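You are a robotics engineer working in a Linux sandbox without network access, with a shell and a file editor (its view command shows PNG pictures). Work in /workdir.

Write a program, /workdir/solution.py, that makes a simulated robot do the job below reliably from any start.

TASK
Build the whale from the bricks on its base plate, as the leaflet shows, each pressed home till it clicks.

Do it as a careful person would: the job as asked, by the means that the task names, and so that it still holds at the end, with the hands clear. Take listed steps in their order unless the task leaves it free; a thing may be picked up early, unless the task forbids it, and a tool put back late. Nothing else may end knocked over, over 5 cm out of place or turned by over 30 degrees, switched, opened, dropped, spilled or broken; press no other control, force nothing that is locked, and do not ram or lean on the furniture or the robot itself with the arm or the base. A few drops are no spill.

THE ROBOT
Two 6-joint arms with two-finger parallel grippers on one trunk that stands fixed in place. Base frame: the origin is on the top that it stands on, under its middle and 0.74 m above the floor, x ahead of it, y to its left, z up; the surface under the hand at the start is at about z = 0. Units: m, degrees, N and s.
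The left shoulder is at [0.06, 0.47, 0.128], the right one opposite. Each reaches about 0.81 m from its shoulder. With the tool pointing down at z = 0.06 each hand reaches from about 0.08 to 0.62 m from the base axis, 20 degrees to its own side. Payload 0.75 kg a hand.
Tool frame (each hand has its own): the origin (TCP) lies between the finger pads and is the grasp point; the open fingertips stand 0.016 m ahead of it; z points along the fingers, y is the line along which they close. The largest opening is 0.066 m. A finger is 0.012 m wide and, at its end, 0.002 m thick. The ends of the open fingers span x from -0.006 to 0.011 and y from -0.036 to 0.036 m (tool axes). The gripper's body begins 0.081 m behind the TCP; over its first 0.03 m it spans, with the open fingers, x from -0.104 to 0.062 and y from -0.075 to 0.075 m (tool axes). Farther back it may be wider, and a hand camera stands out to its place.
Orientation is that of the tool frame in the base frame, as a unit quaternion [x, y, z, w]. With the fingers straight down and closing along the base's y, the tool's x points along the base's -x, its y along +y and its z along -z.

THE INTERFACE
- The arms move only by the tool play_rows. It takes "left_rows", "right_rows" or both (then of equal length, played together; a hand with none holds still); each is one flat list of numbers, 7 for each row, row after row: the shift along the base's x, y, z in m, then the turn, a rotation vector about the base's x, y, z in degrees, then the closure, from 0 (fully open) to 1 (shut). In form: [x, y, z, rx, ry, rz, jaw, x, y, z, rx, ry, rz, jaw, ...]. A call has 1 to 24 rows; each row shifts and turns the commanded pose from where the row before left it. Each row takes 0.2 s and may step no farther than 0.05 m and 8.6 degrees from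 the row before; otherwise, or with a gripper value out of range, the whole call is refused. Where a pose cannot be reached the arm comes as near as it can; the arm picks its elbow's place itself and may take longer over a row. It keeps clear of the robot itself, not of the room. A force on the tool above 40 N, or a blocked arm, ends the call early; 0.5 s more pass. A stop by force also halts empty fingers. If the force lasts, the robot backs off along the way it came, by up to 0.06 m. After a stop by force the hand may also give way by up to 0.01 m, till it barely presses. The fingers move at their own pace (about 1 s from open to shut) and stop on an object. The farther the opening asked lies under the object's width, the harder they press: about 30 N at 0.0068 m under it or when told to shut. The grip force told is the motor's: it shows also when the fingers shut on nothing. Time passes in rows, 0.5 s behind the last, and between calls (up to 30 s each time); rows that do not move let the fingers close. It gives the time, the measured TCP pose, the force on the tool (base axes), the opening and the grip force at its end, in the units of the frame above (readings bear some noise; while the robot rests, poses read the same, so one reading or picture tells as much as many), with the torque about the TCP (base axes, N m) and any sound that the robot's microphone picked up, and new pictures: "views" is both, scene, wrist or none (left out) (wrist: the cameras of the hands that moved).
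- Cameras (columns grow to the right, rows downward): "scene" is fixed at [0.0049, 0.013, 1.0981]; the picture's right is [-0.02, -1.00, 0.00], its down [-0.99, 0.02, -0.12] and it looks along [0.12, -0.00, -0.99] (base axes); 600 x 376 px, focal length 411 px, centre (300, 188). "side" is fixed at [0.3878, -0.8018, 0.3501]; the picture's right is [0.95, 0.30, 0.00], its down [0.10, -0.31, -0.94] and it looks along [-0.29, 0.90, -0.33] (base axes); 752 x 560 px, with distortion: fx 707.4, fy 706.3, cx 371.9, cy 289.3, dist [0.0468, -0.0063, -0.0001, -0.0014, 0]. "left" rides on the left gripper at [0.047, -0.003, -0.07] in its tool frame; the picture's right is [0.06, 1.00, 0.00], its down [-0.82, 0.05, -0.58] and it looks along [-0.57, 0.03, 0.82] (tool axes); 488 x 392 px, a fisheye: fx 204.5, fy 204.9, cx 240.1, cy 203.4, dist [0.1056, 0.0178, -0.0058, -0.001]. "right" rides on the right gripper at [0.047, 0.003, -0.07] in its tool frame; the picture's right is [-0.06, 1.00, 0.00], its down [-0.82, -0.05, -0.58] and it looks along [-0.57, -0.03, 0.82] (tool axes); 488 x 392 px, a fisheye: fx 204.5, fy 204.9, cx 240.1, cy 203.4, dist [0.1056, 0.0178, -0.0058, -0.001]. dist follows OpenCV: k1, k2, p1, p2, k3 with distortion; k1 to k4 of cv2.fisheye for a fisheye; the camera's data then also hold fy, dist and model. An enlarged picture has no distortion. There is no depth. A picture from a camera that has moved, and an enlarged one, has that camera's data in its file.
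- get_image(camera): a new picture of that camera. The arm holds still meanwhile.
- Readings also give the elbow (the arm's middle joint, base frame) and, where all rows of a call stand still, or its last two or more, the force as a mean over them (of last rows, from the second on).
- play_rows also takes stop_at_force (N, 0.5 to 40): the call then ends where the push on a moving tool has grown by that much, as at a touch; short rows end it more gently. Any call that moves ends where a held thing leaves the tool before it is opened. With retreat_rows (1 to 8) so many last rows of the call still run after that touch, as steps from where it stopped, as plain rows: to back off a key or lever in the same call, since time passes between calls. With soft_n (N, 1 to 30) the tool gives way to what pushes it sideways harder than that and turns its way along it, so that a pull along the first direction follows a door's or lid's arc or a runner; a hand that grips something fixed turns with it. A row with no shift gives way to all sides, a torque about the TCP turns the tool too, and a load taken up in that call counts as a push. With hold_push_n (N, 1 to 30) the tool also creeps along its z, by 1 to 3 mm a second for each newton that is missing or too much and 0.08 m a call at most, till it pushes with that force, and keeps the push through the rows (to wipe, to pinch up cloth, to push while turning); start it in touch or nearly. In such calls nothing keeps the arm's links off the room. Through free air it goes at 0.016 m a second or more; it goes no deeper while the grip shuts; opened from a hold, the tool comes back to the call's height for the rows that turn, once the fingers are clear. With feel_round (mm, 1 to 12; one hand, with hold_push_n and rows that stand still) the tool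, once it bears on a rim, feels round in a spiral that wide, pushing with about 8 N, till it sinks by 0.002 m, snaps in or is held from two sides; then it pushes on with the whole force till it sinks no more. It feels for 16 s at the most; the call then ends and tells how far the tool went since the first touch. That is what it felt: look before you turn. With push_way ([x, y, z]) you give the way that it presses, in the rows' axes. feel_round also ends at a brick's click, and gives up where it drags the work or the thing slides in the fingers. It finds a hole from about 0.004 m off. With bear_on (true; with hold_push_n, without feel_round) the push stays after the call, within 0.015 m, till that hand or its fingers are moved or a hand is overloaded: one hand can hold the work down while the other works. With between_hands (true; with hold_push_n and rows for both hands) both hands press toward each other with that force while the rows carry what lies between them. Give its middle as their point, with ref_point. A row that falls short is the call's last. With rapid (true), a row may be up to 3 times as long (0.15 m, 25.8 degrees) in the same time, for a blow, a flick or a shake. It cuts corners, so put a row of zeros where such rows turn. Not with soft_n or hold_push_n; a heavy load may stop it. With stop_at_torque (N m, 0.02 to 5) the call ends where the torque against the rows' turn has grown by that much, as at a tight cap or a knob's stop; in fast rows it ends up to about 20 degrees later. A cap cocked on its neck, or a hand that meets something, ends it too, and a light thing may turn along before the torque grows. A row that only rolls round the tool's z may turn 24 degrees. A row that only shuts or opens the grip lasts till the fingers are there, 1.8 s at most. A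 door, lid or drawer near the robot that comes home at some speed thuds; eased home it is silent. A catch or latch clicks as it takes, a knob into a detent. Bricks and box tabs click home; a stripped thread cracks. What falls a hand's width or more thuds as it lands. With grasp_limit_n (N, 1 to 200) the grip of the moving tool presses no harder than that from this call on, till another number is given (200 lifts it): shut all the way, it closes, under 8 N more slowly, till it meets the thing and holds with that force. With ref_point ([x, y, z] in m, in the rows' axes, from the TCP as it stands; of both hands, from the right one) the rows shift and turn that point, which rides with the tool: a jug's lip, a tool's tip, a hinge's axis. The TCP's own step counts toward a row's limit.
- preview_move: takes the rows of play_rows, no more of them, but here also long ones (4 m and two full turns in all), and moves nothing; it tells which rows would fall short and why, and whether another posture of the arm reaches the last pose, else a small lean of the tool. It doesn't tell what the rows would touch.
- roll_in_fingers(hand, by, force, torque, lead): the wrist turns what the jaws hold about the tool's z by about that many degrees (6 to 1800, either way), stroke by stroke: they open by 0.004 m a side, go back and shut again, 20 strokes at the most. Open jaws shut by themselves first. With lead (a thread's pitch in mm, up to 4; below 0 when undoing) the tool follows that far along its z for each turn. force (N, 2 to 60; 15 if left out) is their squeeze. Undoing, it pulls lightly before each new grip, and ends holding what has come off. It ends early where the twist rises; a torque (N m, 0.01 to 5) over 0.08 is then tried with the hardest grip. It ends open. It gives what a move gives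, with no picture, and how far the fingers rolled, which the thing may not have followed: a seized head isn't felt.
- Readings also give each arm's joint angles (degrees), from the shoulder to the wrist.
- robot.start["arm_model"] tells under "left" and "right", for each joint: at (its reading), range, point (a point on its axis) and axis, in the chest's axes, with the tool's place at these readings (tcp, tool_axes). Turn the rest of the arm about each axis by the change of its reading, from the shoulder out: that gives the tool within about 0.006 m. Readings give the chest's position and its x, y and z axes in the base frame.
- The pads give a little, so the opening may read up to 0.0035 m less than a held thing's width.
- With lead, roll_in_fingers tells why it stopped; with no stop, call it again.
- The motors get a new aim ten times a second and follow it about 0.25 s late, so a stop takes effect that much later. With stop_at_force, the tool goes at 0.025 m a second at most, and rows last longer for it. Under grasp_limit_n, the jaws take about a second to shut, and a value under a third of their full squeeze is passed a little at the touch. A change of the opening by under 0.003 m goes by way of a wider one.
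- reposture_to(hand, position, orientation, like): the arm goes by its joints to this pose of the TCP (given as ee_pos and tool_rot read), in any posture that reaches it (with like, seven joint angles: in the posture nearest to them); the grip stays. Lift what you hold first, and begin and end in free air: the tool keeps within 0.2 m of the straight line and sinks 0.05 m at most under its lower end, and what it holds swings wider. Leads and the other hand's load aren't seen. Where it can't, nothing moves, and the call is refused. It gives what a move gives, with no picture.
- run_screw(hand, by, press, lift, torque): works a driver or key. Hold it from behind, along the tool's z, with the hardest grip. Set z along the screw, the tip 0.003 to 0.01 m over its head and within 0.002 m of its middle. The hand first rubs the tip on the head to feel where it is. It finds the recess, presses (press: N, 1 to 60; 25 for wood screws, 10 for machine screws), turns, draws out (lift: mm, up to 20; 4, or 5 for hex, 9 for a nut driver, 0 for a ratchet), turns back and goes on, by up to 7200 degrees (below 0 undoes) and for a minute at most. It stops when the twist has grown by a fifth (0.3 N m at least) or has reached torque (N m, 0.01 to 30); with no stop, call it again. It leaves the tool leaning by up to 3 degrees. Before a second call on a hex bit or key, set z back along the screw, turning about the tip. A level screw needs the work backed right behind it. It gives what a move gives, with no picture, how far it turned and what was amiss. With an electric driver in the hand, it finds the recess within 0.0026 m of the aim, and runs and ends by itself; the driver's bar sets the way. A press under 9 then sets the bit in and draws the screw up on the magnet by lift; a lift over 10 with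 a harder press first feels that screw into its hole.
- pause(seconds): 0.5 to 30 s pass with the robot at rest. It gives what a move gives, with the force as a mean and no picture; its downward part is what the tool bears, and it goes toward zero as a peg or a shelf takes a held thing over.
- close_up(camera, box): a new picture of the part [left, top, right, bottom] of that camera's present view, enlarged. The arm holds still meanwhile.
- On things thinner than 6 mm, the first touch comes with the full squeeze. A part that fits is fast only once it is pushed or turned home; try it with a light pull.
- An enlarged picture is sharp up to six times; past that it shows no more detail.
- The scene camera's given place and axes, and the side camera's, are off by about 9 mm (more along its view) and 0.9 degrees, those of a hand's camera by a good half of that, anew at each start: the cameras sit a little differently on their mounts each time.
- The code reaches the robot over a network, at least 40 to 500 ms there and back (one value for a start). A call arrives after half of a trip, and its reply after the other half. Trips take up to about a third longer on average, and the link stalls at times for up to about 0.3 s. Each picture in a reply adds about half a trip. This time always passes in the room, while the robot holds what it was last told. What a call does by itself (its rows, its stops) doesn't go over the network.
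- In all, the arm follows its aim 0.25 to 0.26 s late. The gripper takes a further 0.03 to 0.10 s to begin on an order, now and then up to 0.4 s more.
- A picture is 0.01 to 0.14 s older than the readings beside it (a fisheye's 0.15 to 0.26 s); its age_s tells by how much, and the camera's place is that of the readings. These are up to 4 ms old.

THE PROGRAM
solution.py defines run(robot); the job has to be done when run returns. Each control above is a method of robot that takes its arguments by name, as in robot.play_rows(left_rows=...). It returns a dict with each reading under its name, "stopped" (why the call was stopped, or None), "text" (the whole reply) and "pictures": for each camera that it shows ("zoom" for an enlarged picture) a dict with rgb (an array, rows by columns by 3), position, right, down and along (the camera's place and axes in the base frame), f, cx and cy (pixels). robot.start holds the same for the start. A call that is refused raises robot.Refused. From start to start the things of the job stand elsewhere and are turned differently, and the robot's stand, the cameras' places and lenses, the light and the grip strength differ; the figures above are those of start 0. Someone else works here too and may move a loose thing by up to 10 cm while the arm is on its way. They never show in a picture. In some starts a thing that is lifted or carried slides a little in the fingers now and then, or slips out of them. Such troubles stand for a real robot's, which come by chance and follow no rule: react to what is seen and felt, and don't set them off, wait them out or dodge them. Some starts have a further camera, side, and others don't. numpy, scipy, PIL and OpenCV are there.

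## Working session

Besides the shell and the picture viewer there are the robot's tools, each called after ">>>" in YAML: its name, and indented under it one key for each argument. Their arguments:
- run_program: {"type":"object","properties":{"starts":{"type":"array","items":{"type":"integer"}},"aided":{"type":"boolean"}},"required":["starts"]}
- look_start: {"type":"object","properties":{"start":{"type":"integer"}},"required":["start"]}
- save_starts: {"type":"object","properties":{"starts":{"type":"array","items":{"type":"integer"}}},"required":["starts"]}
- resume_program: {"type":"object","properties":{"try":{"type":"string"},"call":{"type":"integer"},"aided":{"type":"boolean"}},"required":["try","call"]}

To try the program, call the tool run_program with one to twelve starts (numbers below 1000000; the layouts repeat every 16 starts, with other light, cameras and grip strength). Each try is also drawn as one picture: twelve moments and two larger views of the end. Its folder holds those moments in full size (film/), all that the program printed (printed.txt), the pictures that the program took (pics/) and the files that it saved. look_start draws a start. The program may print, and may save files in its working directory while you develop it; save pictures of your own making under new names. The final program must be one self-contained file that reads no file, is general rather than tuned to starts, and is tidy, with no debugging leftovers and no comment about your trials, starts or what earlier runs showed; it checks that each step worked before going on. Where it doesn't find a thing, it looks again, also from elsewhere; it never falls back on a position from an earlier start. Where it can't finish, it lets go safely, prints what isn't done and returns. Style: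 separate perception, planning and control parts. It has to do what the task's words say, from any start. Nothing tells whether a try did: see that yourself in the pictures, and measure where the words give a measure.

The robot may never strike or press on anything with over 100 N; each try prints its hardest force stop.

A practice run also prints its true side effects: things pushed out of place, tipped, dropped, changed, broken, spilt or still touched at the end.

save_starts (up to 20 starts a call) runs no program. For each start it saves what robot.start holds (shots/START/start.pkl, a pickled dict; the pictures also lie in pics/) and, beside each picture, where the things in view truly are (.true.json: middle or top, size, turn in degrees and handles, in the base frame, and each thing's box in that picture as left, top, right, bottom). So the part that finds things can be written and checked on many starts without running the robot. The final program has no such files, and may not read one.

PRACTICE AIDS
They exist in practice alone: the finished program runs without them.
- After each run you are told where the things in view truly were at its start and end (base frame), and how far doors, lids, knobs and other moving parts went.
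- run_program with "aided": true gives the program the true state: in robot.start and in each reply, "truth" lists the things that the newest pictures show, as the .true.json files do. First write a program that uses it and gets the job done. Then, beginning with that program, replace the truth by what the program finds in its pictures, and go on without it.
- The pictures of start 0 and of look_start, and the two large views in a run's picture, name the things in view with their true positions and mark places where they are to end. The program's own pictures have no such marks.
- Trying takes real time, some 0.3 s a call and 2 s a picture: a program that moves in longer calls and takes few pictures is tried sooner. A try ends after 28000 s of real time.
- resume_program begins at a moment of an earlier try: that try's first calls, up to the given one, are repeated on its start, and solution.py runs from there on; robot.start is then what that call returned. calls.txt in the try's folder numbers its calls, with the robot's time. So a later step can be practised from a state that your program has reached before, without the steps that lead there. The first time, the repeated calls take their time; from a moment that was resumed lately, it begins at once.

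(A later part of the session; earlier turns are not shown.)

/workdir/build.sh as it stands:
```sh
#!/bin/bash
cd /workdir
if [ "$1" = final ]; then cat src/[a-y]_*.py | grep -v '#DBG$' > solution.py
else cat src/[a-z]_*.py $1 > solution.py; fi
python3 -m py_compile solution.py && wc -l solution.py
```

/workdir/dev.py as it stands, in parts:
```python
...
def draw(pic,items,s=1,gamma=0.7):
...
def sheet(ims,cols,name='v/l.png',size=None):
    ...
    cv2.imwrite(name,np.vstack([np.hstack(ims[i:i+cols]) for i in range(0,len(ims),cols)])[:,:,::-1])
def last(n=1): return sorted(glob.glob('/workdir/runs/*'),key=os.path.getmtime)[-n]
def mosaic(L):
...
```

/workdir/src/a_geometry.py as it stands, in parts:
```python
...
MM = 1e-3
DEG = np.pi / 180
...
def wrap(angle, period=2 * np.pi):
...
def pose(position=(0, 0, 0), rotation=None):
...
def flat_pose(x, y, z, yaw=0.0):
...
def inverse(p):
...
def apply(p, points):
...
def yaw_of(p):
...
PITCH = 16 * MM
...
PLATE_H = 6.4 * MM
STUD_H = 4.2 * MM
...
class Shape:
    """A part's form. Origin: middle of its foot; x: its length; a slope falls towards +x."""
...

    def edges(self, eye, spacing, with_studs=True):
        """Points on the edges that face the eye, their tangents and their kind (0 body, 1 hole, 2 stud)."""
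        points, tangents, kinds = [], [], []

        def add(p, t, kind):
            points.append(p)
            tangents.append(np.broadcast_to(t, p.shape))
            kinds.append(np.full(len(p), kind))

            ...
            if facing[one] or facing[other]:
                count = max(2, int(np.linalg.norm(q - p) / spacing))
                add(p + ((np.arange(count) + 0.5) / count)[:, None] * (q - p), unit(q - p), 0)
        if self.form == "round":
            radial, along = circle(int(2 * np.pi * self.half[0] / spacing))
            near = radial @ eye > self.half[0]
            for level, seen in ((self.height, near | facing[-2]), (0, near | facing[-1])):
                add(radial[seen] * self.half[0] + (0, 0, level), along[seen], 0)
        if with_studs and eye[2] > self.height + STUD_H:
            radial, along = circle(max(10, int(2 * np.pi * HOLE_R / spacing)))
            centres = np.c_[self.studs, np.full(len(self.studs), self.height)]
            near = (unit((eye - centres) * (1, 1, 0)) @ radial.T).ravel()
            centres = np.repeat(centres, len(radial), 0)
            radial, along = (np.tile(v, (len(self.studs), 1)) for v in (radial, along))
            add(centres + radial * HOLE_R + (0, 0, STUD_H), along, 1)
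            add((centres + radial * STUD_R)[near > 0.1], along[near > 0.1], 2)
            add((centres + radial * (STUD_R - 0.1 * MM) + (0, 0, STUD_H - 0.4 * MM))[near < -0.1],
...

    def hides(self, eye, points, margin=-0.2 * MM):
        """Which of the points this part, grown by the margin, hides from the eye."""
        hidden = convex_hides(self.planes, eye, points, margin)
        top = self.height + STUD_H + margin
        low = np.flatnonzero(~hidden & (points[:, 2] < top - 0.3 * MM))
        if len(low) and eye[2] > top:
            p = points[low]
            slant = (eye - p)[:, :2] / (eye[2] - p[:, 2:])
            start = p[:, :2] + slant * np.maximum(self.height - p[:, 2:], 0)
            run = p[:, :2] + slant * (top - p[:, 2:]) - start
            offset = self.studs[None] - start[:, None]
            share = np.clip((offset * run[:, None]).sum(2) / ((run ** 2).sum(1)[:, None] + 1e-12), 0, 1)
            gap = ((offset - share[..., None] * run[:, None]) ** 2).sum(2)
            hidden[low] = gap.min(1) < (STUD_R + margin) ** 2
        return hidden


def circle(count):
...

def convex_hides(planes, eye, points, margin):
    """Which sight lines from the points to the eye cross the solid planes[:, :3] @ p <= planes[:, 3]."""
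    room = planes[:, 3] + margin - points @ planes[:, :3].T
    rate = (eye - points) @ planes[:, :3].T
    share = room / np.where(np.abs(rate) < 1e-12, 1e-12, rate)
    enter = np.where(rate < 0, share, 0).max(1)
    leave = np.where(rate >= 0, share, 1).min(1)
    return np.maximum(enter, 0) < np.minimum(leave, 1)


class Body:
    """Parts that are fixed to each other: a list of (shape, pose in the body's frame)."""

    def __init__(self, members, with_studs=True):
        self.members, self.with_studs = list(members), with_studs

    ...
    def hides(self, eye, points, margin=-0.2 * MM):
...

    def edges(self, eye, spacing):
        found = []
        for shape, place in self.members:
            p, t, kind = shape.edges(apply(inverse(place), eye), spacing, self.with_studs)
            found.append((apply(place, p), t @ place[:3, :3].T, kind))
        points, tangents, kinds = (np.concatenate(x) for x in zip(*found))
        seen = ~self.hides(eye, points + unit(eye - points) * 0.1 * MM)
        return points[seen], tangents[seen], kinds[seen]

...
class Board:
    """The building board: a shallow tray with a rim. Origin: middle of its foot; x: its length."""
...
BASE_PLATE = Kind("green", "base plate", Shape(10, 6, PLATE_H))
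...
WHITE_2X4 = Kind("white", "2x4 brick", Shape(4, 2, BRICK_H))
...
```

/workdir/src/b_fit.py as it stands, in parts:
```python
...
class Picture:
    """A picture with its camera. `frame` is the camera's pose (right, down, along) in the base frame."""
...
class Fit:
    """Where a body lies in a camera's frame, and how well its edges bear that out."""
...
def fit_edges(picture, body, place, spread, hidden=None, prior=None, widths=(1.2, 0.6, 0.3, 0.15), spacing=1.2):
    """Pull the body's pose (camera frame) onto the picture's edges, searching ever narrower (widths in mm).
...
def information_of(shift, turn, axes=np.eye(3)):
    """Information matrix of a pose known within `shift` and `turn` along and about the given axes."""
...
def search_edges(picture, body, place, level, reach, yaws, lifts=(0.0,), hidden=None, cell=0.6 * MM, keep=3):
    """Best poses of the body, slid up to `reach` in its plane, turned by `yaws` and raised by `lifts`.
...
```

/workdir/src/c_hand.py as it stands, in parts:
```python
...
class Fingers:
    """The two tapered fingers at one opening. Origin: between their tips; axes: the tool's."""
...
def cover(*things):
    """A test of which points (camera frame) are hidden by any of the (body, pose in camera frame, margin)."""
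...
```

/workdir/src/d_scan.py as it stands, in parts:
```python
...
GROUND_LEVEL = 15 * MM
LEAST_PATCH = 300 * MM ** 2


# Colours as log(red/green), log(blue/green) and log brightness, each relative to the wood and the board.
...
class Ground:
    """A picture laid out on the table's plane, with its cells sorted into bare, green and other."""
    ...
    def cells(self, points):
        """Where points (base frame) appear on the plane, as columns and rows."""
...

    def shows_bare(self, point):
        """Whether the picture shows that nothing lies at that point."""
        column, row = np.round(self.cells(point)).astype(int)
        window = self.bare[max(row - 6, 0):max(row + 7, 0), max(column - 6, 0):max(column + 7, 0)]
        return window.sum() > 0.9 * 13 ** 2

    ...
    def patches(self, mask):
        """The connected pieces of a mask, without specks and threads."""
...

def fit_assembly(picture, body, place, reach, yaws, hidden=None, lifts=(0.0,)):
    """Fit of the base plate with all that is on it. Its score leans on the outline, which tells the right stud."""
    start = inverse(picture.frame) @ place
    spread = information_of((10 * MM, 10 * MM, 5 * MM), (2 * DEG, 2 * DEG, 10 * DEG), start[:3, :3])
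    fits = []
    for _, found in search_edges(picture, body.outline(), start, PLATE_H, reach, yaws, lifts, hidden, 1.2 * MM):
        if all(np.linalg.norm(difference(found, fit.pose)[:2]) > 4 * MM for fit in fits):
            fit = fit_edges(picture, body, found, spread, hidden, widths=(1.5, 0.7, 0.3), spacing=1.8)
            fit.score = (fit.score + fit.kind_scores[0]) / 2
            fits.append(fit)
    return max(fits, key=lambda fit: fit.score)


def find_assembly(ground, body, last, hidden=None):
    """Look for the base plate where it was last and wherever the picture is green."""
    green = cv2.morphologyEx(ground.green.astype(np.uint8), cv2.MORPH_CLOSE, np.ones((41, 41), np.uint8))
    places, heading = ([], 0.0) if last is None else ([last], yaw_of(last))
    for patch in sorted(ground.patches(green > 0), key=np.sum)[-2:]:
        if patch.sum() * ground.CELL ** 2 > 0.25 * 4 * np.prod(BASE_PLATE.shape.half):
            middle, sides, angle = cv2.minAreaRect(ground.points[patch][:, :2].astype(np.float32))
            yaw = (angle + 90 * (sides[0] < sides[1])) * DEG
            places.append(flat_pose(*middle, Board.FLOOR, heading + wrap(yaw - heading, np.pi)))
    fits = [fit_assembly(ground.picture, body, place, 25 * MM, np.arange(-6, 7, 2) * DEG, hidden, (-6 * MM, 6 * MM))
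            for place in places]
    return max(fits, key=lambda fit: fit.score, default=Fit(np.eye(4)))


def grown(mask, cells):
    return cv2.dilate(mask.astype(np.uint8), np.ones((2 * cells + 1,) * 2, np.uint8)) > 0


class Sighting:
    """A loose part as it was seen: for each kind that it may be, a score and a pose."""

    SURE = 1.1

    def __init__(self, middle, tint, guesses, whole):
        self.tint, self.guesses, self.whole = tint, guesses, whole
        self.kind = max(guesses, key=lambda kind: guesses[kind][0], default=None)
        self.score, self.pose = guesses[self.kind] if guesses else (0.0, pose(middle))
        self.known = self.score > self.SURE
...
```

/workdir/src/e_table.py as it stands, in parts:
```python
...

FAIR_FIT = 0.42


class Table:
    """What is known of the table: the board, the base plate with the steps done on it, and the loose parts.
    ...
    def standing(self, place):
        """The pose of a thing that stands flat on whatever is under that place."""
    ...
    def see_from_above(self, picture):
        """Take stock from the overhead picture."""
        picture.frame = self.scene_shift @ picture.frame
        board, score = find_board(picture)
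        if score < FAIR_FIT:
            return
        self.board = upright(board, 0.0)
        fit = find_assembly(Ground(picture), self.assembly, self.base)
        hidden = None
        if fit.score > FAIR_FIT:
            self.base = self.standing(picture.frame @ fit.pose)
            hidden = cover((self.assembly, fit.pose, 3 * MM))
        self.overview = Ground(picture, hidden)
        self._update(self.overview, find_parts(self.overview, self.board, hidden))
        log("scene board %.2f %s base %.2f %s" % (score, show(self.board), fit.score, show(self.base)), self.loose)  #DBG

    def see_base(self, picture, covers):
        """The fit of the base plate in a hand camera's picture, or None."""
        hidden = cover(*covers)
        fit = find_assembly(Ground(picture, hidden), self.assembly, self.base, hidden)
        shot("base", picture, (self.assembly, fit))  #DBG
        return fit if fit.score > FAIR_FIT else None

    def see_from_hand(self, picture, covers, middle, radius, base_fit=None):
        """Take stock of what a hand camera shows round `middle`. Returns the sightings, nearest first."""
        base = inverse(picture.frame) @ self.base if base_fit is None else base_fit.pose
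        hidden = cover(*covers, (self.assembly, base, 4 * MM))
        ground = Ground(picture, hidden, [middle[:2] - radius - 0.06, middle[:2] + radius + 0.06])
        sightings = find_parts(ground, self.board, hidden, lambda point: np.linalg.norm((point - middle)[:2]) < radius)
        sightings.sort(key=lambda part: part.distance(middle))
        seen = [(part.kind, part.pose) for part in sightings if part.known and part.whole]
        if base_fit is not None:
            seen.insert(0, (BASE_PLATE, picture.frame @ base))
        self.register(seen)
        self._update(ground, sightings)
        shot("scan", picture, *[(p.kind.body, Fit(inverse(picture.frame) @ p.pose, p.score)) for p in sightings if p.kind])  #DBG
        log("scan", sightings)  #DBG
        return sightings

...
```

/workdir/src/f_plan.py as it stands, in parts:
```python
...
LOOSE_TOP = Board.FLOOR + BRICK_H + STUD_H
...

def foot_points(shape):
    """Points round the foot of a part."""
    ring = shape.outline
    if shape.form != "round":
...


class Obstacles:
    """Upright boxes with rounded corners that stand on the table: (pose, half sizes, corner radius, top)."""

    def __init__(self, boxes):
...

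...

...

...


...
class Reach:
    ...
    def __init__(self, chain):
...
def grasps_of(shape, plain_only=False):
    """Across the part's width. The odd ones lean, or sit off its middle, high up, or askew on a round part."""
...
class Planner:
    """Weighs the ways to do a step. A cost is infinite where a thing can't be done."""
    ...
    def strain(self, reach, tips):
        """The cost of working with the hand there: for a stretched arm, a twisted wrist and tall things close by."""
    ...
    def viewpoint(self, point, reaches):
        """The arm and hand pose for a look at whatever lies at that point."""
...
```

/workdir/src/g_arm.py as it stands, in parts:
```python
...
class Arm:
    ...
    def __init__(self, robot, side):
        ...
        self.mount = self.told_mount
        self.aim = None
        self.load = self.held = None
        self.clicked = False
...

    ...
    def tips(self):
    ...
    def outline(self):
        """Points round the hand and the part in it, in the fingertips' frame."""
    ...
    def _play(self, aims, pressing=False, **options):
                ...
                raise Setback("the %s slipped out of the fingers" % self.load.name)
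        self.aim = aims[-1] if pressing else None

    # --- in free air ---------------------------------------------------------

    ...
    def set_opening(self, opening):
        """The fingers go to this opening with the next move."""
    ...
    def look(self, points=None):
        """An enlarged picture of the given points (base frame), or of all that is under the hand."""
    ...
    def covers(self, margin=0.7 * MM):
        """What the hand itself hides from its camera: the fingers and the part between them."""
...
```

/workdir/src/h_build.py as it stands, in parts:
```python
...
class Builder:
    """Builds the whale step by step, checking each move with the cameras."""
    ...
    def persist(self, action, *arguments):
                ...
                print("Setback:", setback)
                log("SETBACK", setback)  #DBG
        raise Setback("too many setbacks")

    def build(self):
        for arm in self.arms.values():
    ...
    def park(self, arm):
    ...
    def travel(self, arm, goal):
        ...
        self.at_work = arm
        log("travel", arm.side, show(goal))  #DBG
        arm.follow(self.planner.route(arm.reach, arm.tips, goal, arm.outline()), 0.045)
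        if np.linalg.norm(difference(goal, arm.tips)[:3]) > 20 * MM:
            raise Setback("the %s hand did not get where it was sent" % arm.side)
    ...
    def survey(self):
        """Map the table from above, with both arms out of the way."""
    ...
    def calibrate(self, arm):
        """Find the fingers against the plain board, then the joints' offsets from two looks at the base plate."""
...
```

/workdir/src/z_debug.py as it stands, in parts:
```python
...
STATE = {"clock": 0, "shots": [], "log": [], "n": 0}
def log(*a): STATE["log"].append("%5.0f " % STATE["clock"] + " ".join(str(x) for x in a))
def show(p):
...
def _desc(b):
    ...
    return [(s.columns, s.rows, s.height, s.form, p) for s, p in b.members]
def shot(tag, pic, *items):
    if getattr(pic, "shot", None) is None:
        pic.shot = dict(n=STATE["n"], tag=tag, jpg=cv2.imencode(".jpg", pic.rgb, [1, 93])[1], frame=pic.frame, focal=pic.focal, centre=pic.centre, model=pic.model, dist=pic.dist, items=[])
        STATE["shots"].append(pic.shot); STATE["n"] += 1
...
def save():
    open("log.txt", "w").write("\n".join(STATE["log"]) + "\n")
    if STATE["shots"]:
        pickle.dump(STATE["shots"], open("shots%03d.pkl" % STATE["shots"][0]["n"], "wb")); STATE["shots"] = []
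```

```bash
cd /workdir; ls runs/018_start4 | head -20; head -150 runs/018_start4/log.txt | cut -c1-260 | grep -v '^ *[0-9]* *#'
```

```text
calls.txt
film
film.png
log.txt
pics
printed.txt
shots000.pkl
solution.py
    3   follow left n12 miss (2.0 2.4 -6.6 | 1.1 0.3 -0.0) F [-0.2 -0.6  1.2]
    7   follow right n11 miss (1.8 0.1 -3.2 | -1.0 0.2 0.1) F [-0.7  1.   0.2]
    7 scene board 0.84 (296 -10 0.0 y-90 t0.0) base 0.76 (242 -26 8.0 y-80 t0.0) [blue sloped brick 1.58 (285 488 -8.9 y-74 t1.0), white 2x4 brick 1.76 (342 304 7.1 y55 t1.3), white 2x3 brick 1.73 (242 284 5.8 y17 t0.7), blue 2x4 plate 1.79 (26 177 -4.5 y126 t
    7 heading [np.float64(0.07784163066318586), np.float64(0.07853962417111666)] (242 -26 8.0 y100 t0.0)
    7 travel left (276 290 100.0 y-90 t0.0)
   43   follow left n21 miss (0.7 -4.8 4.1 | -0.4 -1.1 0.0) F [ 1.8 -0.5 -2.3]
   46 fingers 0.97 (-7.2 -0.9 0.5 | -0.2 -0.0 -0.0)
   46 travel left (243 -6 100.0 y-95 t0.0)
   52   follow left n16 miss (1.4 3.5 5.1 | -0.5 0.2 0.2) F [ 0.  -2.   0.2]
   52 calib 0.71 (230 -16 8.0 y103 t0.1) [ 0.    0.13  0.2  -2.28  0.88  0.02]
   52 shift [-11.8    9.83] 1
   52 scan [~blue 2x4 brick 1.63 (201 -162 4.8 y70 t2.5)]
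   52 travel left (216 -2 100.0 y-46 t0.0)
   58   follow left n12 miss (-2.5 -3.5 5.2 | -1.3 0.7 -0.0) F [ 2.7 -8.6 -0.6]
   58 calib 0.72 (232 -15 8.1 y101 t0.2) [-0.    0.19  0.13 -2.24  0.81 -2.63]
   58 shift [2.4  1.07] 1
   58 scan [~grey 2x4 plate 1.38 (373 -15 6.5 y100 t0.7)]
   58 travel left (300 479 200.0 y-0 t0.0)
   67   follow left n23 miss (1.0 1.7 -8.6 | 0.5 0.2 -0.2) F [ 1.5  1.1 -1.7]
   67 travel right (267 -300 100.0 y90 t0.0)
   72   follow right n21 miss (0.8 0.7 -0.3 | 0.2 -1.1 -0.3) F [ 2.6  2.3 -1.7]
   75 fingers 0.98 (-9.0 6.1 5.1 | 0.1 0.0 0.2)
   75 travel right (218 -29 100.0 y44 t0.0)
   81   follow right n16 miss (-3.5 5.8 5.7 | 2.3 0.7 0.2) F [-1.5 -5.9 -1.9]
   81 calib 0.70 (232 -11 8.1 y96 t0.1) [ 0.    0.03 -0.03  1.94 -1.51 -0.03]
   81 shift [-0.17  3.78] 1
   81 scan [~grey 2x6 plate 1.29 (371 -5 6.6 y96 t1.2), ~light blue round brick 1.32 (306 114 7.2 y29 t2.1)]
   81 travel right (234 -31 100.0 y94 t0.0)
   90   follow right n12 miss (0.4 -4.8 -3.4 | -0.7 -1.1 -0.0) F [-1.1 -3.3  0.6]
   90 calib 0.49 (231 -9 8.4 y98 t0.3) [-0.    0.13 -0.09  1.53 -1.67 -1.78]
   90 shift [-1.4   1.73] 2
   90 scan [~grey 2x6 plate 1.46 (367 1 8.0 y97 t1.2), light blue round brick 1.40 (300 119 6.3 y31 t2.0)]
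   90 ==== STEP 0 white 2x4 brick
   90 travel right (300 -480 200.0 y-0 t0.0)
  102   follow right n22 miss (1.4 -4.6 -0.5 | 0.3 -0.5 -0.1) F [-1.2  0.6 -2.8]
  102 travel left (331 320 66.4 y55 t0.0)
  107   follow left n18 miss (-0.0 -2.5 -2.0 | -1.9 -0.6 0.2) F [ 0.6  0.3 -1.9]
  107 shift [-1.58  4.18] 1
  107 scan [white 2x4 brick 2.02 (329 324 7.5 y56 t0.9), ~white 2x4 brick 1.93 (221 301 7.8 y16 t1.3)]
  107 plan left open 0.046 centred True direct True
  114   follow left n4 miss (-1.6 1.0 -1.2 | 0.3 0.6 -0.4) F [ 0.1 -0.1  0.2]
  114 take 0.77 (-0.2 -0.3 -0.5 | 0.5 0.4 -0.0) [-0.    0.19  0.13 -2.24  0.81 -2.63]
  117   follow left n6 miss (2.3 0.4 1.3 | -0.2 -0.4 0.4) F [ 4.4 -2.5 -0.8]
  119   trim miss (-0.3 0.4 -2.2 | 0.0 0.5 -0.3)
  120   trim miss (0.1 -0.7 1.5 | -0.5 0.2 -0.1)
  122 grip 30.4 (-0.2 -0.6 1.5 | -0.5 0.2 -0.1)
  123   follow left n3 miss (-0.4 -0.2 0.4 | 0.2 0.3 -0.0) F [ 0.6 -1.7  0. ]
  123   held 0.73 slid (0.9 0.0 0.1 | 0.0 -0.0 0.0) at [1.52 0.01 6.77]
  123 travel left (225 25 41.2 y-82 t0.5)
  133   follow left n33 miss (0.9 -4.4 6.8 | -1.8 -1.7 0.2) F [-1.3  1.1 -0.9]
  133   held 0.59 slid (0.1 0.1 -0.2 | -0.3 0.1 -0.1) at [1.63 0.16 6.58]
  133 hover 0.45 (22.6 -41.2 0.1 | 0.0 0.2 92.6) [ 0.    0.3  -0.08 -2.21  0.76 -2.5 ]
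  133 travel left (222 -52 41.0 y11 t0.7)
  139   follow left n19 miss (-1.4 2.7 0.3 | -2.4 1.3 0.2) F [-1.4  2.3 -1.3]
  139   held 0.71 slid (-0.0 0.0 0.1 | -0.0 0.1 0.0) at [1.59 0.17 6.66]
  139 SETBACK the base plate is not where it was
  144   follow left n4 miss (0.2 -0.6 6.7 | -0.3 -0.1 -0.3) F [  3.6 -12.7   0.3]
  144   held 0.70 slid (-0.0 -0.1 0.1 | 0.2 -0.0 -0.0) at [1.54 0.09 6.77]
  144 put down (244 68 8.0 y-60 t0.0)
  144 travel left (245 67 50.2 y-60 t0.7)
  149   follow left n17 miss (-0.5 -0.0 -10.5 | -0.3 -2.1 -0.4) F [ 0.8 -3.2 -1.4]
  149   held 0.67 slid (-0.0 0.0 -0.1 | -0.1 -0.0 -0.0) at [1.52 0.13 6.65]
  152   follow left n7 miss (0.7 3.2 -7.4 | 0.8 0.2 0.2) F [-2.   4.1  7.9]
  155   press 2 F [-6.1 10.7 24.3] click False
  160   follow left n4 miss (0.5 -3.8 7.8 | -0.9 -0.4 0.0) F [-0.6  0.3 -2.1]
  160 shift [-1.92  3.31] 1
  160 scan [white 2x4 brick 1.17 (242 67 13.4 y121 t7.6), ~light blue round brick 1.90 (295 112 7.8 y33 t0.8)]
  160 travel left (242 67 66.4 y-59 t0.0)
  167   follow left n4 miss (-0.8 0.3 0.1 | -0.1 -0.2 -0.1) F [-1.   2.  -1.3]
  167 shift [-2.58  6.66] 1
  167 scan [white 2x3 brick 1.45 (239 74 13.7 y122 t9.9), light blue round brick 1.90 (295 112 8.2 y33 t0.8)]
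  167 travel left (379 182 66.4 y-57 t0.0)
  174   follow left n11 miss (1.2 -0.9 -0.2 | 0.3 -0.4 -0.1) F [-0.2  1.  -1.5]
  174 scan [white round plate 1.35 (394 150 7.3 y33 t0.5), ~light blue round brick 1.62 (294 113 6.4 y31 t1.2)]
  174 travel left (225 314 66.4 y-45 t0.0)
  179   follow left n12 miss (-3.8 3.4 -9.2 | 0.4 0.9 0.0) F [ 1.8 -0.7  1. ]
  179 scan [white 2x3 brick 1.81 (231 294 9.0 y17 t1.1)]
  179 travel left (300 479 200.0 y-0 t0.0)
  186   follow left n11 miss (3.9 0.8 2.2 | -0.1 -0.8 0.1) F [ 0.7  0.4 -0.5]
  186 scene board 0.84 (280 20 0.0 y-90 t0.0) base 0.66 (226 1 8.0 y-80 t0.0) [white 2x3 brick 1.45 (239 74 13.7 y122 t9.9), light blue round brick 1.90 (295 112 8.2 y33 t0.8), white round plate 1.35 (394 150 7.3 y33 t0.5), blue sloped brick 1.59 (268 519 -8.9
  186 travel left (379 182 66.4 y-57 t0.0)
  218   follow left n16 miss (0.1 -2.7 5.1 | -0.0 -0.7 -0.1) F [-4.6  3.2 -2. ]
  218 shift [-0.2   0.02] 1
  218 scan [white round plate 1.32 (394 150 7.5 y33 t0.3)]
  218 travel left (225 314 66.4 y-45 t0.0)
  222   follow left n12 miss (-3.1 1.9 -6.1 | 0.3 0.9 0.2) F [ 4.1 -2.6  1.2]
  222 scan [white 2x3 brick 1.84 (231 294 8.8 y17 t1.1)]
  222 travel left (363 20 66.4 y-45 t0.0)
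  230   follow left n16 miss (2.5 -0.1 9.1 | -0.5 -0.2 -0.1) F [ 1.7 -1.3  0. ]
  230 scan [~grey 2x4 plate 1.64 (348 -28 7.3 y100 t0.4)]
  230 travel left (300 479 200.0 y-0 t0.0)
  239   follow left n22 miss (-0.8 0.1 -11.4 | 0.2 0.5 -0.2) F [-2.7 -1.1 -0.1]
  239 travel right (348 -28 66.4 y100 t0.0)
  246   follow right n24 miss (-2.1 6.5 6.2 | -0.1 -1.1 0.2) F [-4.5 -5.7 -0.5]
  246 scan [white 2x4 brick 1.52 (346 -23 -4.5 y98 t0.8)]
  246 plan right open 0.046 centred True direct True
  252   follow right n5 miss (-0.6 -2.6 -1.9 | 0.0 0.5 -0.1) F [2.7 5.1 1.2]
  252 take 0.57 (-0.7 0.3 -0.4 | -0.4 -0.3 0.1) [-0.    0.13 -0.09  1.53 -1.67 -1.78]
  255   follow right n6 miss (1.3 1.0 -4.0 | 0.3 0.0 -0.1) F [-2.9 -1.4  5.7]
  256   trim miss (-0.1 -0.4 -4.3 | -0.3 0.4 -0.1)
  258   trim miss (-0.4 -0.8 -4.1 | -0.1 0.4 -0.1)
  259   trim miss (-0.5 -0.8 -4.1 | -0.1 0.4 -0.0)
  259 SETBACK the fingers don't get down beside the white 2x4 brick
  264   follow right n6 miss (1.7 2.6 23.3 | 1.7 -1.1 -0.0) F [ 2.4  4.8 -1.1]
  264 shift [-5.24 13.68] 1
  264 scan [white round plate 1.33 (341 -9 12.1 y8 t0.9)]
  264 travel right (300 -480 200.0 y-0 t0.0)
  271   follow right n23 miss (-1.1 -3.7 -14.1 | 1.6 0.6 -0.0) F [-1.2  1.9 -0.8]
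  271 scene board 0.83 (274 34 0.0 y-90 t0.0) base 0.67 (221 15 8.0 y-80 t0.0) [white 2x3 brick 1.45 (234 87 13.7 y122 t9.9), light blue round brick 1.90 (289 126 8.2 y33 t0.8), white round plate 1.32 (388 164 7.5 y33 t0.3), blue sloped brick 1.59 (263 532 -8.
  271 travel left (373 196 66.4 y-57 t0.0)
  303   follow left n15 miss (0.7 -0.7 6.9 | -0.5 -0.7 0.0) F [-1.8  1.  -1.4]
  303 scan [grey 2x4 plate 1.64 (385 164 7.5 y123 t0.3)]
  303 travel left (220 328 66.4 y-45 t0.0)
  309   follow left n12 miss (-0.4 1.2 -6.2 | 0.3 1.0 0.1) F [ 0.4 -1.2  2.1]
  309 scan [white 2x3 brick 1.76 (231 294 9.1 y17 t1.1)]
  309 travel left (300 479 200.0 y-0 t0.0)
  316   follow left n10 miss (-2.2 0.2 4.4 | -0.1 -0.9 -0.2) F [ 1.   0.7 -2.7]
  316 scene board 0.83 (274 34 0.0 y-90 t0.0) base 0.67 (221 15 8.0 y-80 t0.0) [white 2x3 brick 1.45 (234 87 13.7 y122 t9.9), light blue round brick 1.90 (289 126 8.2 y33 t0.8), grey 2x4 plate 1.64 (385 164 7.5 y123 t0.3), blue sloped brick 1.60 (263 532 -8.9 
  316 travel left (363 212 66.4 y-57 t0.0)
  354   follow left n14 miss (2.5 0.2 3.3 | 0.5 -0.4 0.1) F [ 1.8 -1.6  0.3]
  354 shift [-0.07 -0.41] 1
  354 scan [grey 2x4 plate 1.76 (385 163 7.1 y123 t0.4)]
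  354 travel left (219 327 66.4 y-45 t0.0)
  361   follow left n11 miss (-2.5 -2.0 -7.9 | 0.4 0.9 0.0) F [0.5 0.1 1.4]
```

```bash
cd /workdir && cat >> dev.py <<'EOF'
def load_shots(run):
    d=run if os.path.isdir(run) else glob.glob('/workdir/runs/'+run+'*')[0]
    return {s['n']:s for f in sorted(glob.glob(d+'/shots*.pkl')) for s in pickle.load(open(f,'rb'))}
def pic_of(s):
    p=Picture(dict(rgb=cv2.imdecode(s['jpg'],1),position=s['frame'][:3,3],right=s['frame'][:3,0],down=s['frame'][:3,1],along=s['frame'][:3,2],f=s['focal'][0],fy=s['focal'][1],cx=s['centre'][0]+.5,cy=s['centre'][1]+.5,model=s['model'],dist=s['dist']))
    return p
def body_of(d): return Fingers(d) if isinstance(d,float) else Body([(Shape(*m[:4]),m[4]) for m in d])
def render(s,size=None,overlay=True):
    p=pic_of(s);im=draw(p,[(body_of(b),T,None) for _,b,T,_ in s['items']] if overlay else [])
    if size: im=cv2.resize(im,(size,size*im.shape[0]//im.shape[1]),interpolation=cv2.INTER_AREA)
    cv2.putText(im,'%d %s '%(s['n'],s['tag'])+' '.join('%.2f'%i[3] for i in s['items']),(3,14),0,.45,(255,255,0),1)
    return im
EOF
cat > vs.py <<'EOF'
from dev import *
import sys
# usage: vs.py size cols run:n,n,n run:n ...   (n negative -> no overlay)
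size,cols=int(sys.argv[1]),int(sys.argv[2]);ims=[]
for a in sys.argv[3:]:
    r,ns=a.split(':');S=load_shots(r)
    ims+=[render(S[abs(int(n))],size,n[0]!='-') for n in ns.split(',')]
sheet(ims,cols)
EOF
grep '#' runs/018_start4/log.txt | head -24 | tr '\n' ' ' | tr -s ' '; python3 vs.py 330 4 018_start4:1,2,4,5,6,9,10,14,15,18,19,21
```

```text
 46 #0 fingers 52 #1 base 58 #2 base 75 #3 fingers 81 #4 base 90 #5 base 107 #6 scan 114 #7 take 123 #8 held 133 #9 held 139 #10 held 144 #11 held 149 #12 held 160 #13 scan 167 #14 scan 174 #15 scan 179 #16 scan 218 #17 scan 222 #18 scan 230 #19 scan 246 #20 scan 252 #21 take 264 #22 scan 303 #23 scan 
```

View /workdir/v/l.png

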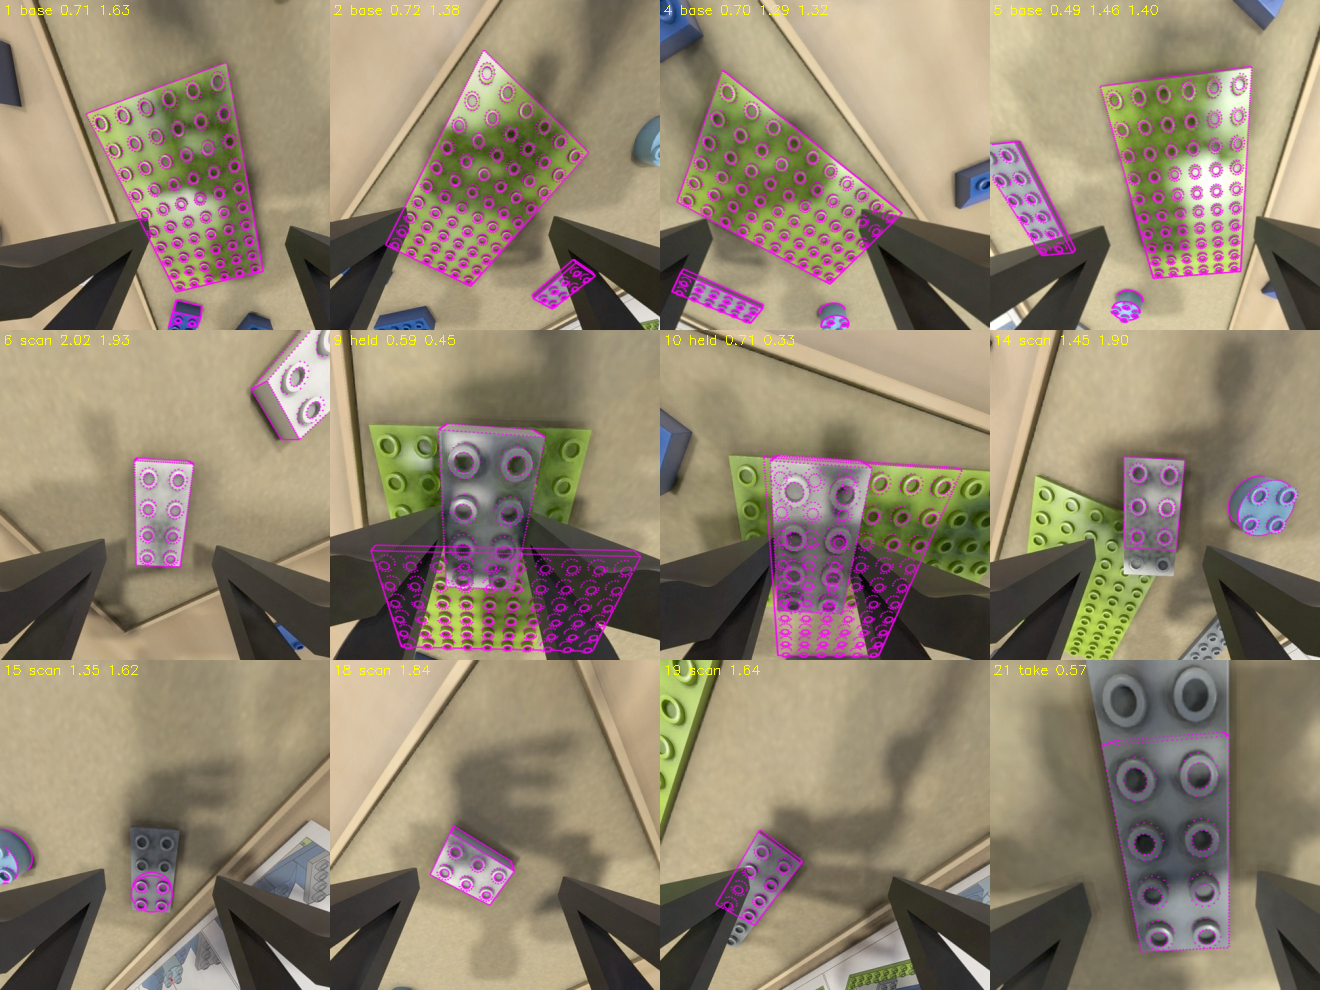

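```bash
cd /workdir && cat > t14.py <<'EOF'
from dev import *
S=load_shots('018_start4');s=S[9];p=pic_of(s)
held=s['items'][0][2];F=S[0]['items'][0][2]
cov=[(Fingers(.0304),F,.7e-3),(WHITE_2X4.body,held,.7e-3)];hid=cover(*cov)
B=flat_pose(.232-.0015,-.015+.004,.008,98*DEG)
st=inverse(p.frame)@B
spread = information_of((10 * MM, 10 * MM, 5 * MM), (2 * DEG, 2 * DEG, 10 * DEG), st[:3, :3])
ims=[]
for sc,f in search_edges(p,BASE_PLATE.body.outline(),st,PLATE_H,.025,np.arange(-6,7,2)*DEG,(-.006,.006),hid,1.2e-3,keep=5):
    fit=fit_edges(p,BASE_PLATE.body,f,spread,hid,widths=(1.5,.7,.3),spacing=1.8);print(sc,show(p.frame@f),show(p.frame@fit.pose),fit.score,fit.kind_scores,fit.count)
    ims.append(draw(p,[(BASE_PLATE.body,fit.pose,hid)]))
for sc,f in search_edges(p,BASE_PLATE.body,st,PLATE_H,.025,np.arange(-6,7,2)*DEG,(-.006,0,.006),hid,1e-3,keep=5):
    fit=fit_edges(p,BASE_PLATE.body,f,spread,hid,widths=(1.5,.7,.3),spacing=1.8);print(sc,show(p.frame@f),show(p.frame@fit.pose),fit.score,fit.kind_scores,fit.count)
ims=ims[:1]+[draw(p,[(BASE_PLATE.body,fit.pose,hid)])]
sheet(ims,2)
EOF
python3 t14.py
```

```text
0.2838272750377655 (227 -14 12.9 y98 t0.0) (229 -15 9.3 y100 t1.2) 0.3156421877315934 [np.float64(0.48481838302271246), np.float64(0.2804154978632918), np.float64(0.23322914100974468)] 760
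0.2827146053314209 (226 -14 12.9 y100 t0.0) (229 -15 10.9 y101 t0.3) 0.3284577667735536 [np.float64(0.31421728738681576), np.float64(0.3710688000426382), np.float64(0.29344117317133683)] 758
0.27552559971809387 (232 -13 12.9 y102 t0.0) (230 -15 9.1 y100 t1.8) 0.3059038939147034 [np.float64(0.5042248348813129), np.float64(0.26241839605644796), np.float64(0.21037678277757507)] 760
0.2678064703941345 (231 -13 12.9 y100 t0.0) (230 -15 10.9 y100 t0.6) 0.3157519367416615 [np.float64(0.3159627726657989), np.float64(0.34849781340802916), np.float64(0.28011934554189416)] 766
0.26543474197387695 (225 -15 12.9 y102 t0.0) (227 -17 11.1 y103 t2.0) 0.25365762458569946 [np.float64(0.1939829801867084), np.float64(0.30612940473510336), np.float64(0.23752150888967125)] 757
0.2856181263923645 (230 -18 8.0 y100 t0.0) (230 -18 8.3 y101 t0.4) 0.5619854976266265 [np.float64(0.6066974121108798), np.float64(0.6246965475582903), np.float64(0.4703570130488471)] 719
0.23770380020141602 (229 -18 8.0 y102 t0.0) (230 -18 8.3 y101 t0.4) 0.5616717928399749 [np.float64(0.6118853105259898), np.float64(0.623901812136104), np.float64(0.46796272461245864)] 720
0.22797226905822754 (233 -35 8.0 y100 t0.0) (233 -34 8.5 y100 t0.5) 0.46153962213323857 [np.float64(0.290608551831114), np.float64(0.5431361481042233), np.float64(0.449548908080503)] 679
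0.19736318290233612 (232 -35 8.0 y102 t0.0) (233 -37 5.2 y102 t1.4) 0.2858252912651476 [np.float64(0.20887101389882676), np.float64(0.33255405341850924), np.float64(0.27015218732161417)] 685
0.1626642495393753 (216 -20 8.0 y98 t0.0) (215 -21 7.7 y100 t1.2) 0.35696117402789185 [np.float64(0.2122749229662638), np.float64(0.44647997108617876), np.float64(0.35598272736163494)] 684
```

View /workdir/v/l.png

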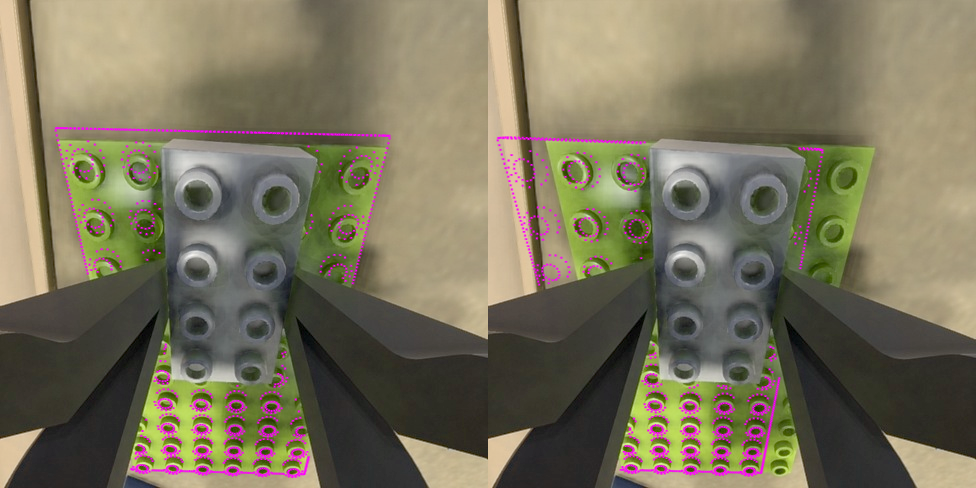

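```bash
cd /workdir && python3 - <<'EOF'
s=open('src/d_scan.py').read()
old=s[s.index('def fit_assembly'):s.index('def grown')]
new='''def fit_assembly(picture, body, place, reach, yaws, hidden=None, lifts=(0.0,)):
    """Fit of the base plate with all that is on it, near `place`; it may be off by a whole number of studs."""
    start = inverse(picture.frame) @ place
    spread = information_of((10 * MM, 10 * MM, 5 * MM), (2 * DEG, 2 * DEG, 10 * DEG), start[:3, :3])
    return max((fit_edges(picture, body, found, spread, hidden, widths=(1.5, 0.7, 0.3), spacing=1.8)
                for _, found in search_edges(picture, body, start, PLATE_H + STUD_H / 2, reach, yaws, lifts, hidden, MM)),
               key=lambda fit: fit.score)


def green_misfit(ground, body, place):
    """The share of the base plate's border where green is seen outside it, or bare board inside it."""
    wrong = seen = 0
    eye = apply(inverse(place), ground.eye)
    for margin, mask in ((8 * MM, ground.green), (-8 * MM, ground.bare & ~ground.green)):
        points = ring_round(BASE_PLATE.shape, margin, 4 * MM) + (0, 0, PLATE_H + 0.5 * MM)
        points = points[~Body(body.members[1:]).hides(eye, points, 2 * MM)]
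        wrong += ground.at(mask, apply(place, points)).sum()
        seen += ground.at(ground.visible, apply(place, points)).sum()
    return wrong / seen if seen > 30 else 1.0


def fit_to_green(ground, body, place, hidden):
    """Fit of the assembly to within one stud, then the stud at which its outline and its colour agree best."""
    picture = ground.picture
    fit = fit_assembly(picture, body, place, 12 * MM, np.arange(-6, 7, 2) * DEG, hidden, (-5 * MM, 0, 5 * MM))
    shifted = [fit.pose @ pose((i * PITCH, j * PITCH, 0)) for i in range(-4, 5) for j in range(-3, 4)]
    spread = information_of(5 * MM, 2 * DEG)
    fits = []
    for start in sorted(shifted, key=lambda start: green_misfit(ground, body, picture.frame @ start))[:3]:
        fit = fit_edges(picture, body, start, spread, hidden, widths=(1.2, 0.6, 0.3), spacing=1.8)
        fit.score = (fit.score + fit.kind_scores[0]) / 2 - green_misfit(ground, body, picture.frame @ fit.pose)
        fits.append(fit)
    return max(fits, key=lambda fit: fit.score)


def find_assembly(ground, body, last, hidden=None):
    """Look for the base plate where it was last, and then wherever the picture is green."""
    best = Fit(np.eye(4)) if last is None else fit_to_green(ground, body, last, hidden)
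    heading = 0.0 if last is None else yaw_of(last)
    green = cv2.morphologyEx(ground.green.astype(np.uint8), cv2.MORPH_CLOSE, np.ones((41, 41), np.uint8))
    for patch in sorted(ground.patches(green > 0), key=np.sum)[:-3:-1]:
        if best.score < GOOD_FIT and patch.sum() * ground.CELL ** 2 > np.prod(BASE_PLATE.shape.half):
            middle, sides, angle = cv2.minAreaRect(ground.points[patch][:, :2].astype(np.float32))
            yaw = (angle + 90 * (sides[0] < sides[1])) * DEG
            for turn in (0, np.pi / 2):
                place = flat_pose(*middle, Board.FLOOR, heading + wrap(yaw + turn - heading, np.pi))
                best = max(best, fit_to_green(ground, body, place, hidden), key=lambda fit: fit.score)
    return best


'''
s=s.replace(old,new)
s=s.replace('''LEAST_PATCH = 300 * MM ** 2
''','''LEAST_PATCH = 300 * MM ** 2
FAIR_FIT, GOOD_FIT = 0.42, 0.52
''')
s=s.replace('''    def shows_bare(self, point):''','''    def at(self, mask, points):
        """The mask's value where each point appears; False outside the piece of ground."""
        columns, rows = np.round(self.cells(points)).astype(int).T
        inside = (columns >= 0) & (columns < mask.shape[1]) & (rows >= 0) & (rows < mask.shape[0])
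        return inside & mask[rows * inside, columns * inside]

    def shows_bare(self, point):''')
open('src/d_scan.py','w').write(s)
s=open('src/e_table.py').read()
s=s.replace('''FAIR_FIT = 0.42


''','')
open('src/e_table.py','w').write(s)
s=open('src/a_geometry.py').read()
s=s.replace('''def convex_hides(''','''def ring_round(shape, margin=0.0, spacing=6 * MM):
    """Points round the foot of a part, at a margin from it."""
    if shape.form == "round":
        return circle(int(2 * np.pi * shape.half[0] / spacing))[0] * (shape.half[0] + margin)
    corners = np.c_[shape.outline + margin * np.sign(shape.outline), np.zeros(4)]
    return np.concatenate([np.linspace(p, q, int(np.linalg.norm(q - p) / spacing), endpoint=False)
                           for p, q in zip(corners, np.roll(corners, 1, 0))])


def convex_hides(''')
old=s[s.index('    def __init__(self, members, with_studs=True)'):s.index('    def hides(self, eye, points, margin=-0.2 * MM):\n        hidden = np.zeros')]
s=s.replace(old,'''    def __init__(self, members):
        self.members = list(members)

''').replace(", spacing, self.with_studs)",", spacing)").replace("def edges(self, eye, spacing, with_studs=True)","def edges(self, eye, spacing)").replace("if with_studs and eye[2]","if eye[2]")
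open('src/a_geometry.py','w').write(s)
s=open('src/f_plan.py').read()
s=s.replace(s[s.index('def foot_points'):s.index('class Obstacles')],'').replace('foot_points(','ring_round(')
open('src/f_plan.py','w').write(s)
s=open('src/g_arm.py').read().replace('foot_points(','ring_round(')
s=s.replace('''        self.aim = None
        for batch in''','''        before = (self.joints, self.aim)  #DBG
        self.aim = None
        for batch in''')
s=s.replace('''        self.aim = aims[-1] if pressing else None
''','''        self.aim = aims[-1] if pressing else None
        STATE["moves"].append((self.side, STATE["clock"], before, np.array(aims), self.joints, pressing, self.force))  #DBG
''')
open('src/g_arm.py','w').write(s)
s=open('src/h_build.py').read()
s=s.replace('''                log("SETBACK", setback)  #DBG
''','''                log("SETBACK", setback)  #DBG
                STATE["setbacks"] += 1  #DBG
                if STATE["setbacks"] >= STATE["most"]: break  #DBG
''')
s=s.replace('''        log("travel", arm.side, show(goal))  #DBG
''','''        log("travel", arm.side, show(goal))  #DBG
        if STATE["clock"] > STATE["until"]: save(); raise SystemExit  #DBG
''')
open('src/h_build.py','w').write(s)
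s=open('src/z_debug.py').read()
s=s.replace('"n": 0}','"n": 0, "moves": [], "setbacks": 0, "most": 4, "until": 1500}').replace('''    if STATE["shots"]:''','''    pickle.dump(STATE["moves"], open("moves.pkl", "wb"))
    if STATE["shots"]:''').replace("items=[])","items=[], extra=extra)").replace("def shot(tag, pic, *items):","def shot(tag, pic, *items, **extra):")
open('src/z_debug.py','w').write(s)
s=open('src/e_table.py').read()
s=s.replace('''shot("base", picture, (self.assembly, fit))''','''shot("base", picture, (self.assembly, fit), covers=[(_desc(b), p, m) for b, p, m in covers], base=self.base, board=self.board)''')
s=s.replace('''for p in sightings if p.kind])  #DBG''','''for p in sightings if p.kind], covers=[(_desc(b), p, m) for b, p, m in covers], base=self.base, board=self.board, built=len(self.built), middle=middle, radius=radius)  #DBG''')
s=s.replace('''        log("scene board''','''        shot("scene", picture, (self.assembly, fit), *[(p.kind.body, Fit(inverse(picture.frame) @ p.pose, p.score)) for p in self.loose if p.kind], board=self.board, built=len(self.built))  #DBG
        log("scene board''')
open('src/e_table.py','w').write(s)
EOF
cat > t14.py <<'EOF'
from dev import *
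S=load_shots('018_start4');F=S[0]['items'][0][2];F2=S[3]['items'][0][2]
for n in (1,2,4,5,9,10):
    s=S[n];p=pic_of(s);t0=time.time()
    cov=[(Fingers(.0304),F,.7e-3),(WHITE_2X4.body,s['items'][0][2],.7e-3)] if n>8 else [(Fingers(.066),F if n<3 else F2,2e-3)]
    hid=cover(*cov);g=Ground(p,hid)
    for B in (flat_pose(.2305,-.011,.008,98*DEG),flat_pose(.26,.05,.008,98*DEG),flat_pose(.26,-.04,.008,128*DEG)):
        f=find_assembly(g,BASE_PLATE.body,B,hid);print(n,'%.2f'%f.score,show(p.frame@f.pose),'%.2f'%green_misfit(g,BASE_PLATE.body,p.frame@f.pose),end=' | ')
    print('%.1f'%(time.time()-t0))
EOF
python3 t14.py
cat > ov.py <<'EOF'
def run(robot):
    b=Builder(robot);rng=np.random.default_rng(1)
    try:
        for arm in b.arms.values(): b.park(arm)
        b.survey()
        for arm in b.arms.values():
            b.calibrate(arm)
            parts=[copy.copy(p) for p in b.table.loose if (p.pose[1,3]>0)==(arm.side=='left')]
            for part in parts:
                P=b.planner;opts=[]
                if part.known:
                    for g in grasps_of(part.kind.shape,True):
                        t=b.table.standing(part.pose)@g.tips;t[2,3]=LOOSE_TOP+Planner.HOVER;opts.append((P.strain(arm.reach,t),t))
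                c,t=min(opts,key=lambda o:o[0],default=(np.inf,None))
                if c==np.inf: t=P.viewpoint(part.pose[:3,3],[arm.reach])[1]
                arm.set_opening(.066);b.travel(arm,t)
                pic=arm.look();shot('raw',pic,covers=[(_desc(x),p,m) for x,p,m in arm.covers(2*MM)],base=b.table.base,board=b.table.board,built=0,middle=arm.tips[:3,3],radius=.13)
    finally: save()
EOF
./build.sh ov.py
```

```text
1 0.68 (221 -26 11.1 y104 t2.7) 0.01 | 1 0.68 (221 -26 11.1 y104 t2.7) 0.01 | 1 0.68 (221 -26 11.1 y104 t2.7) 0.01 | 4.1
2 0.68 (233 -14 8.3 y103 t0.2) 0.02 | 2 0.68 (233 -14 8.3 y103 t0.2) 0.02 | 2 0.68 (233 -14 8.3 y103 t0.2) 0.02 | 4.3
4 0.68 (239 -22 8.2 y97 t2.5) 0.00 | 4 0.68 (239 -22 8.2 y97 t2.5) 0.00 | 4 0.68 (239 -22 8.2 y97 t2.5) 0.00 | 4.1
5 0.61 (229 -9 8.7 y96 t0.5) 0.05 | 5 0.61 (229 -9 8.7 y96 t0.5) 0.05 | 5 0.61 (229 -9 8.7 y96 t0.5) 0.05 | 4.3
9 0.59 (230 -18 8.3 y101 t0.4) 0.00 | 9 0.58 (230 -18 8.3 y101 t0.4) 0.00 | 9 0.58 (230 -18 8.3 y101 t0.4) 0.00 | 3.9
10 0.75 (234 -12 8.1 y101 t0.1) 0.00 | 10 0.75 (234 -12 8.2 y101 t0.1) 0.00 | 10 -0.18 (219 -4 7.3 y127 t1.3) 0.25 | 2.4
2015 solution.py
```

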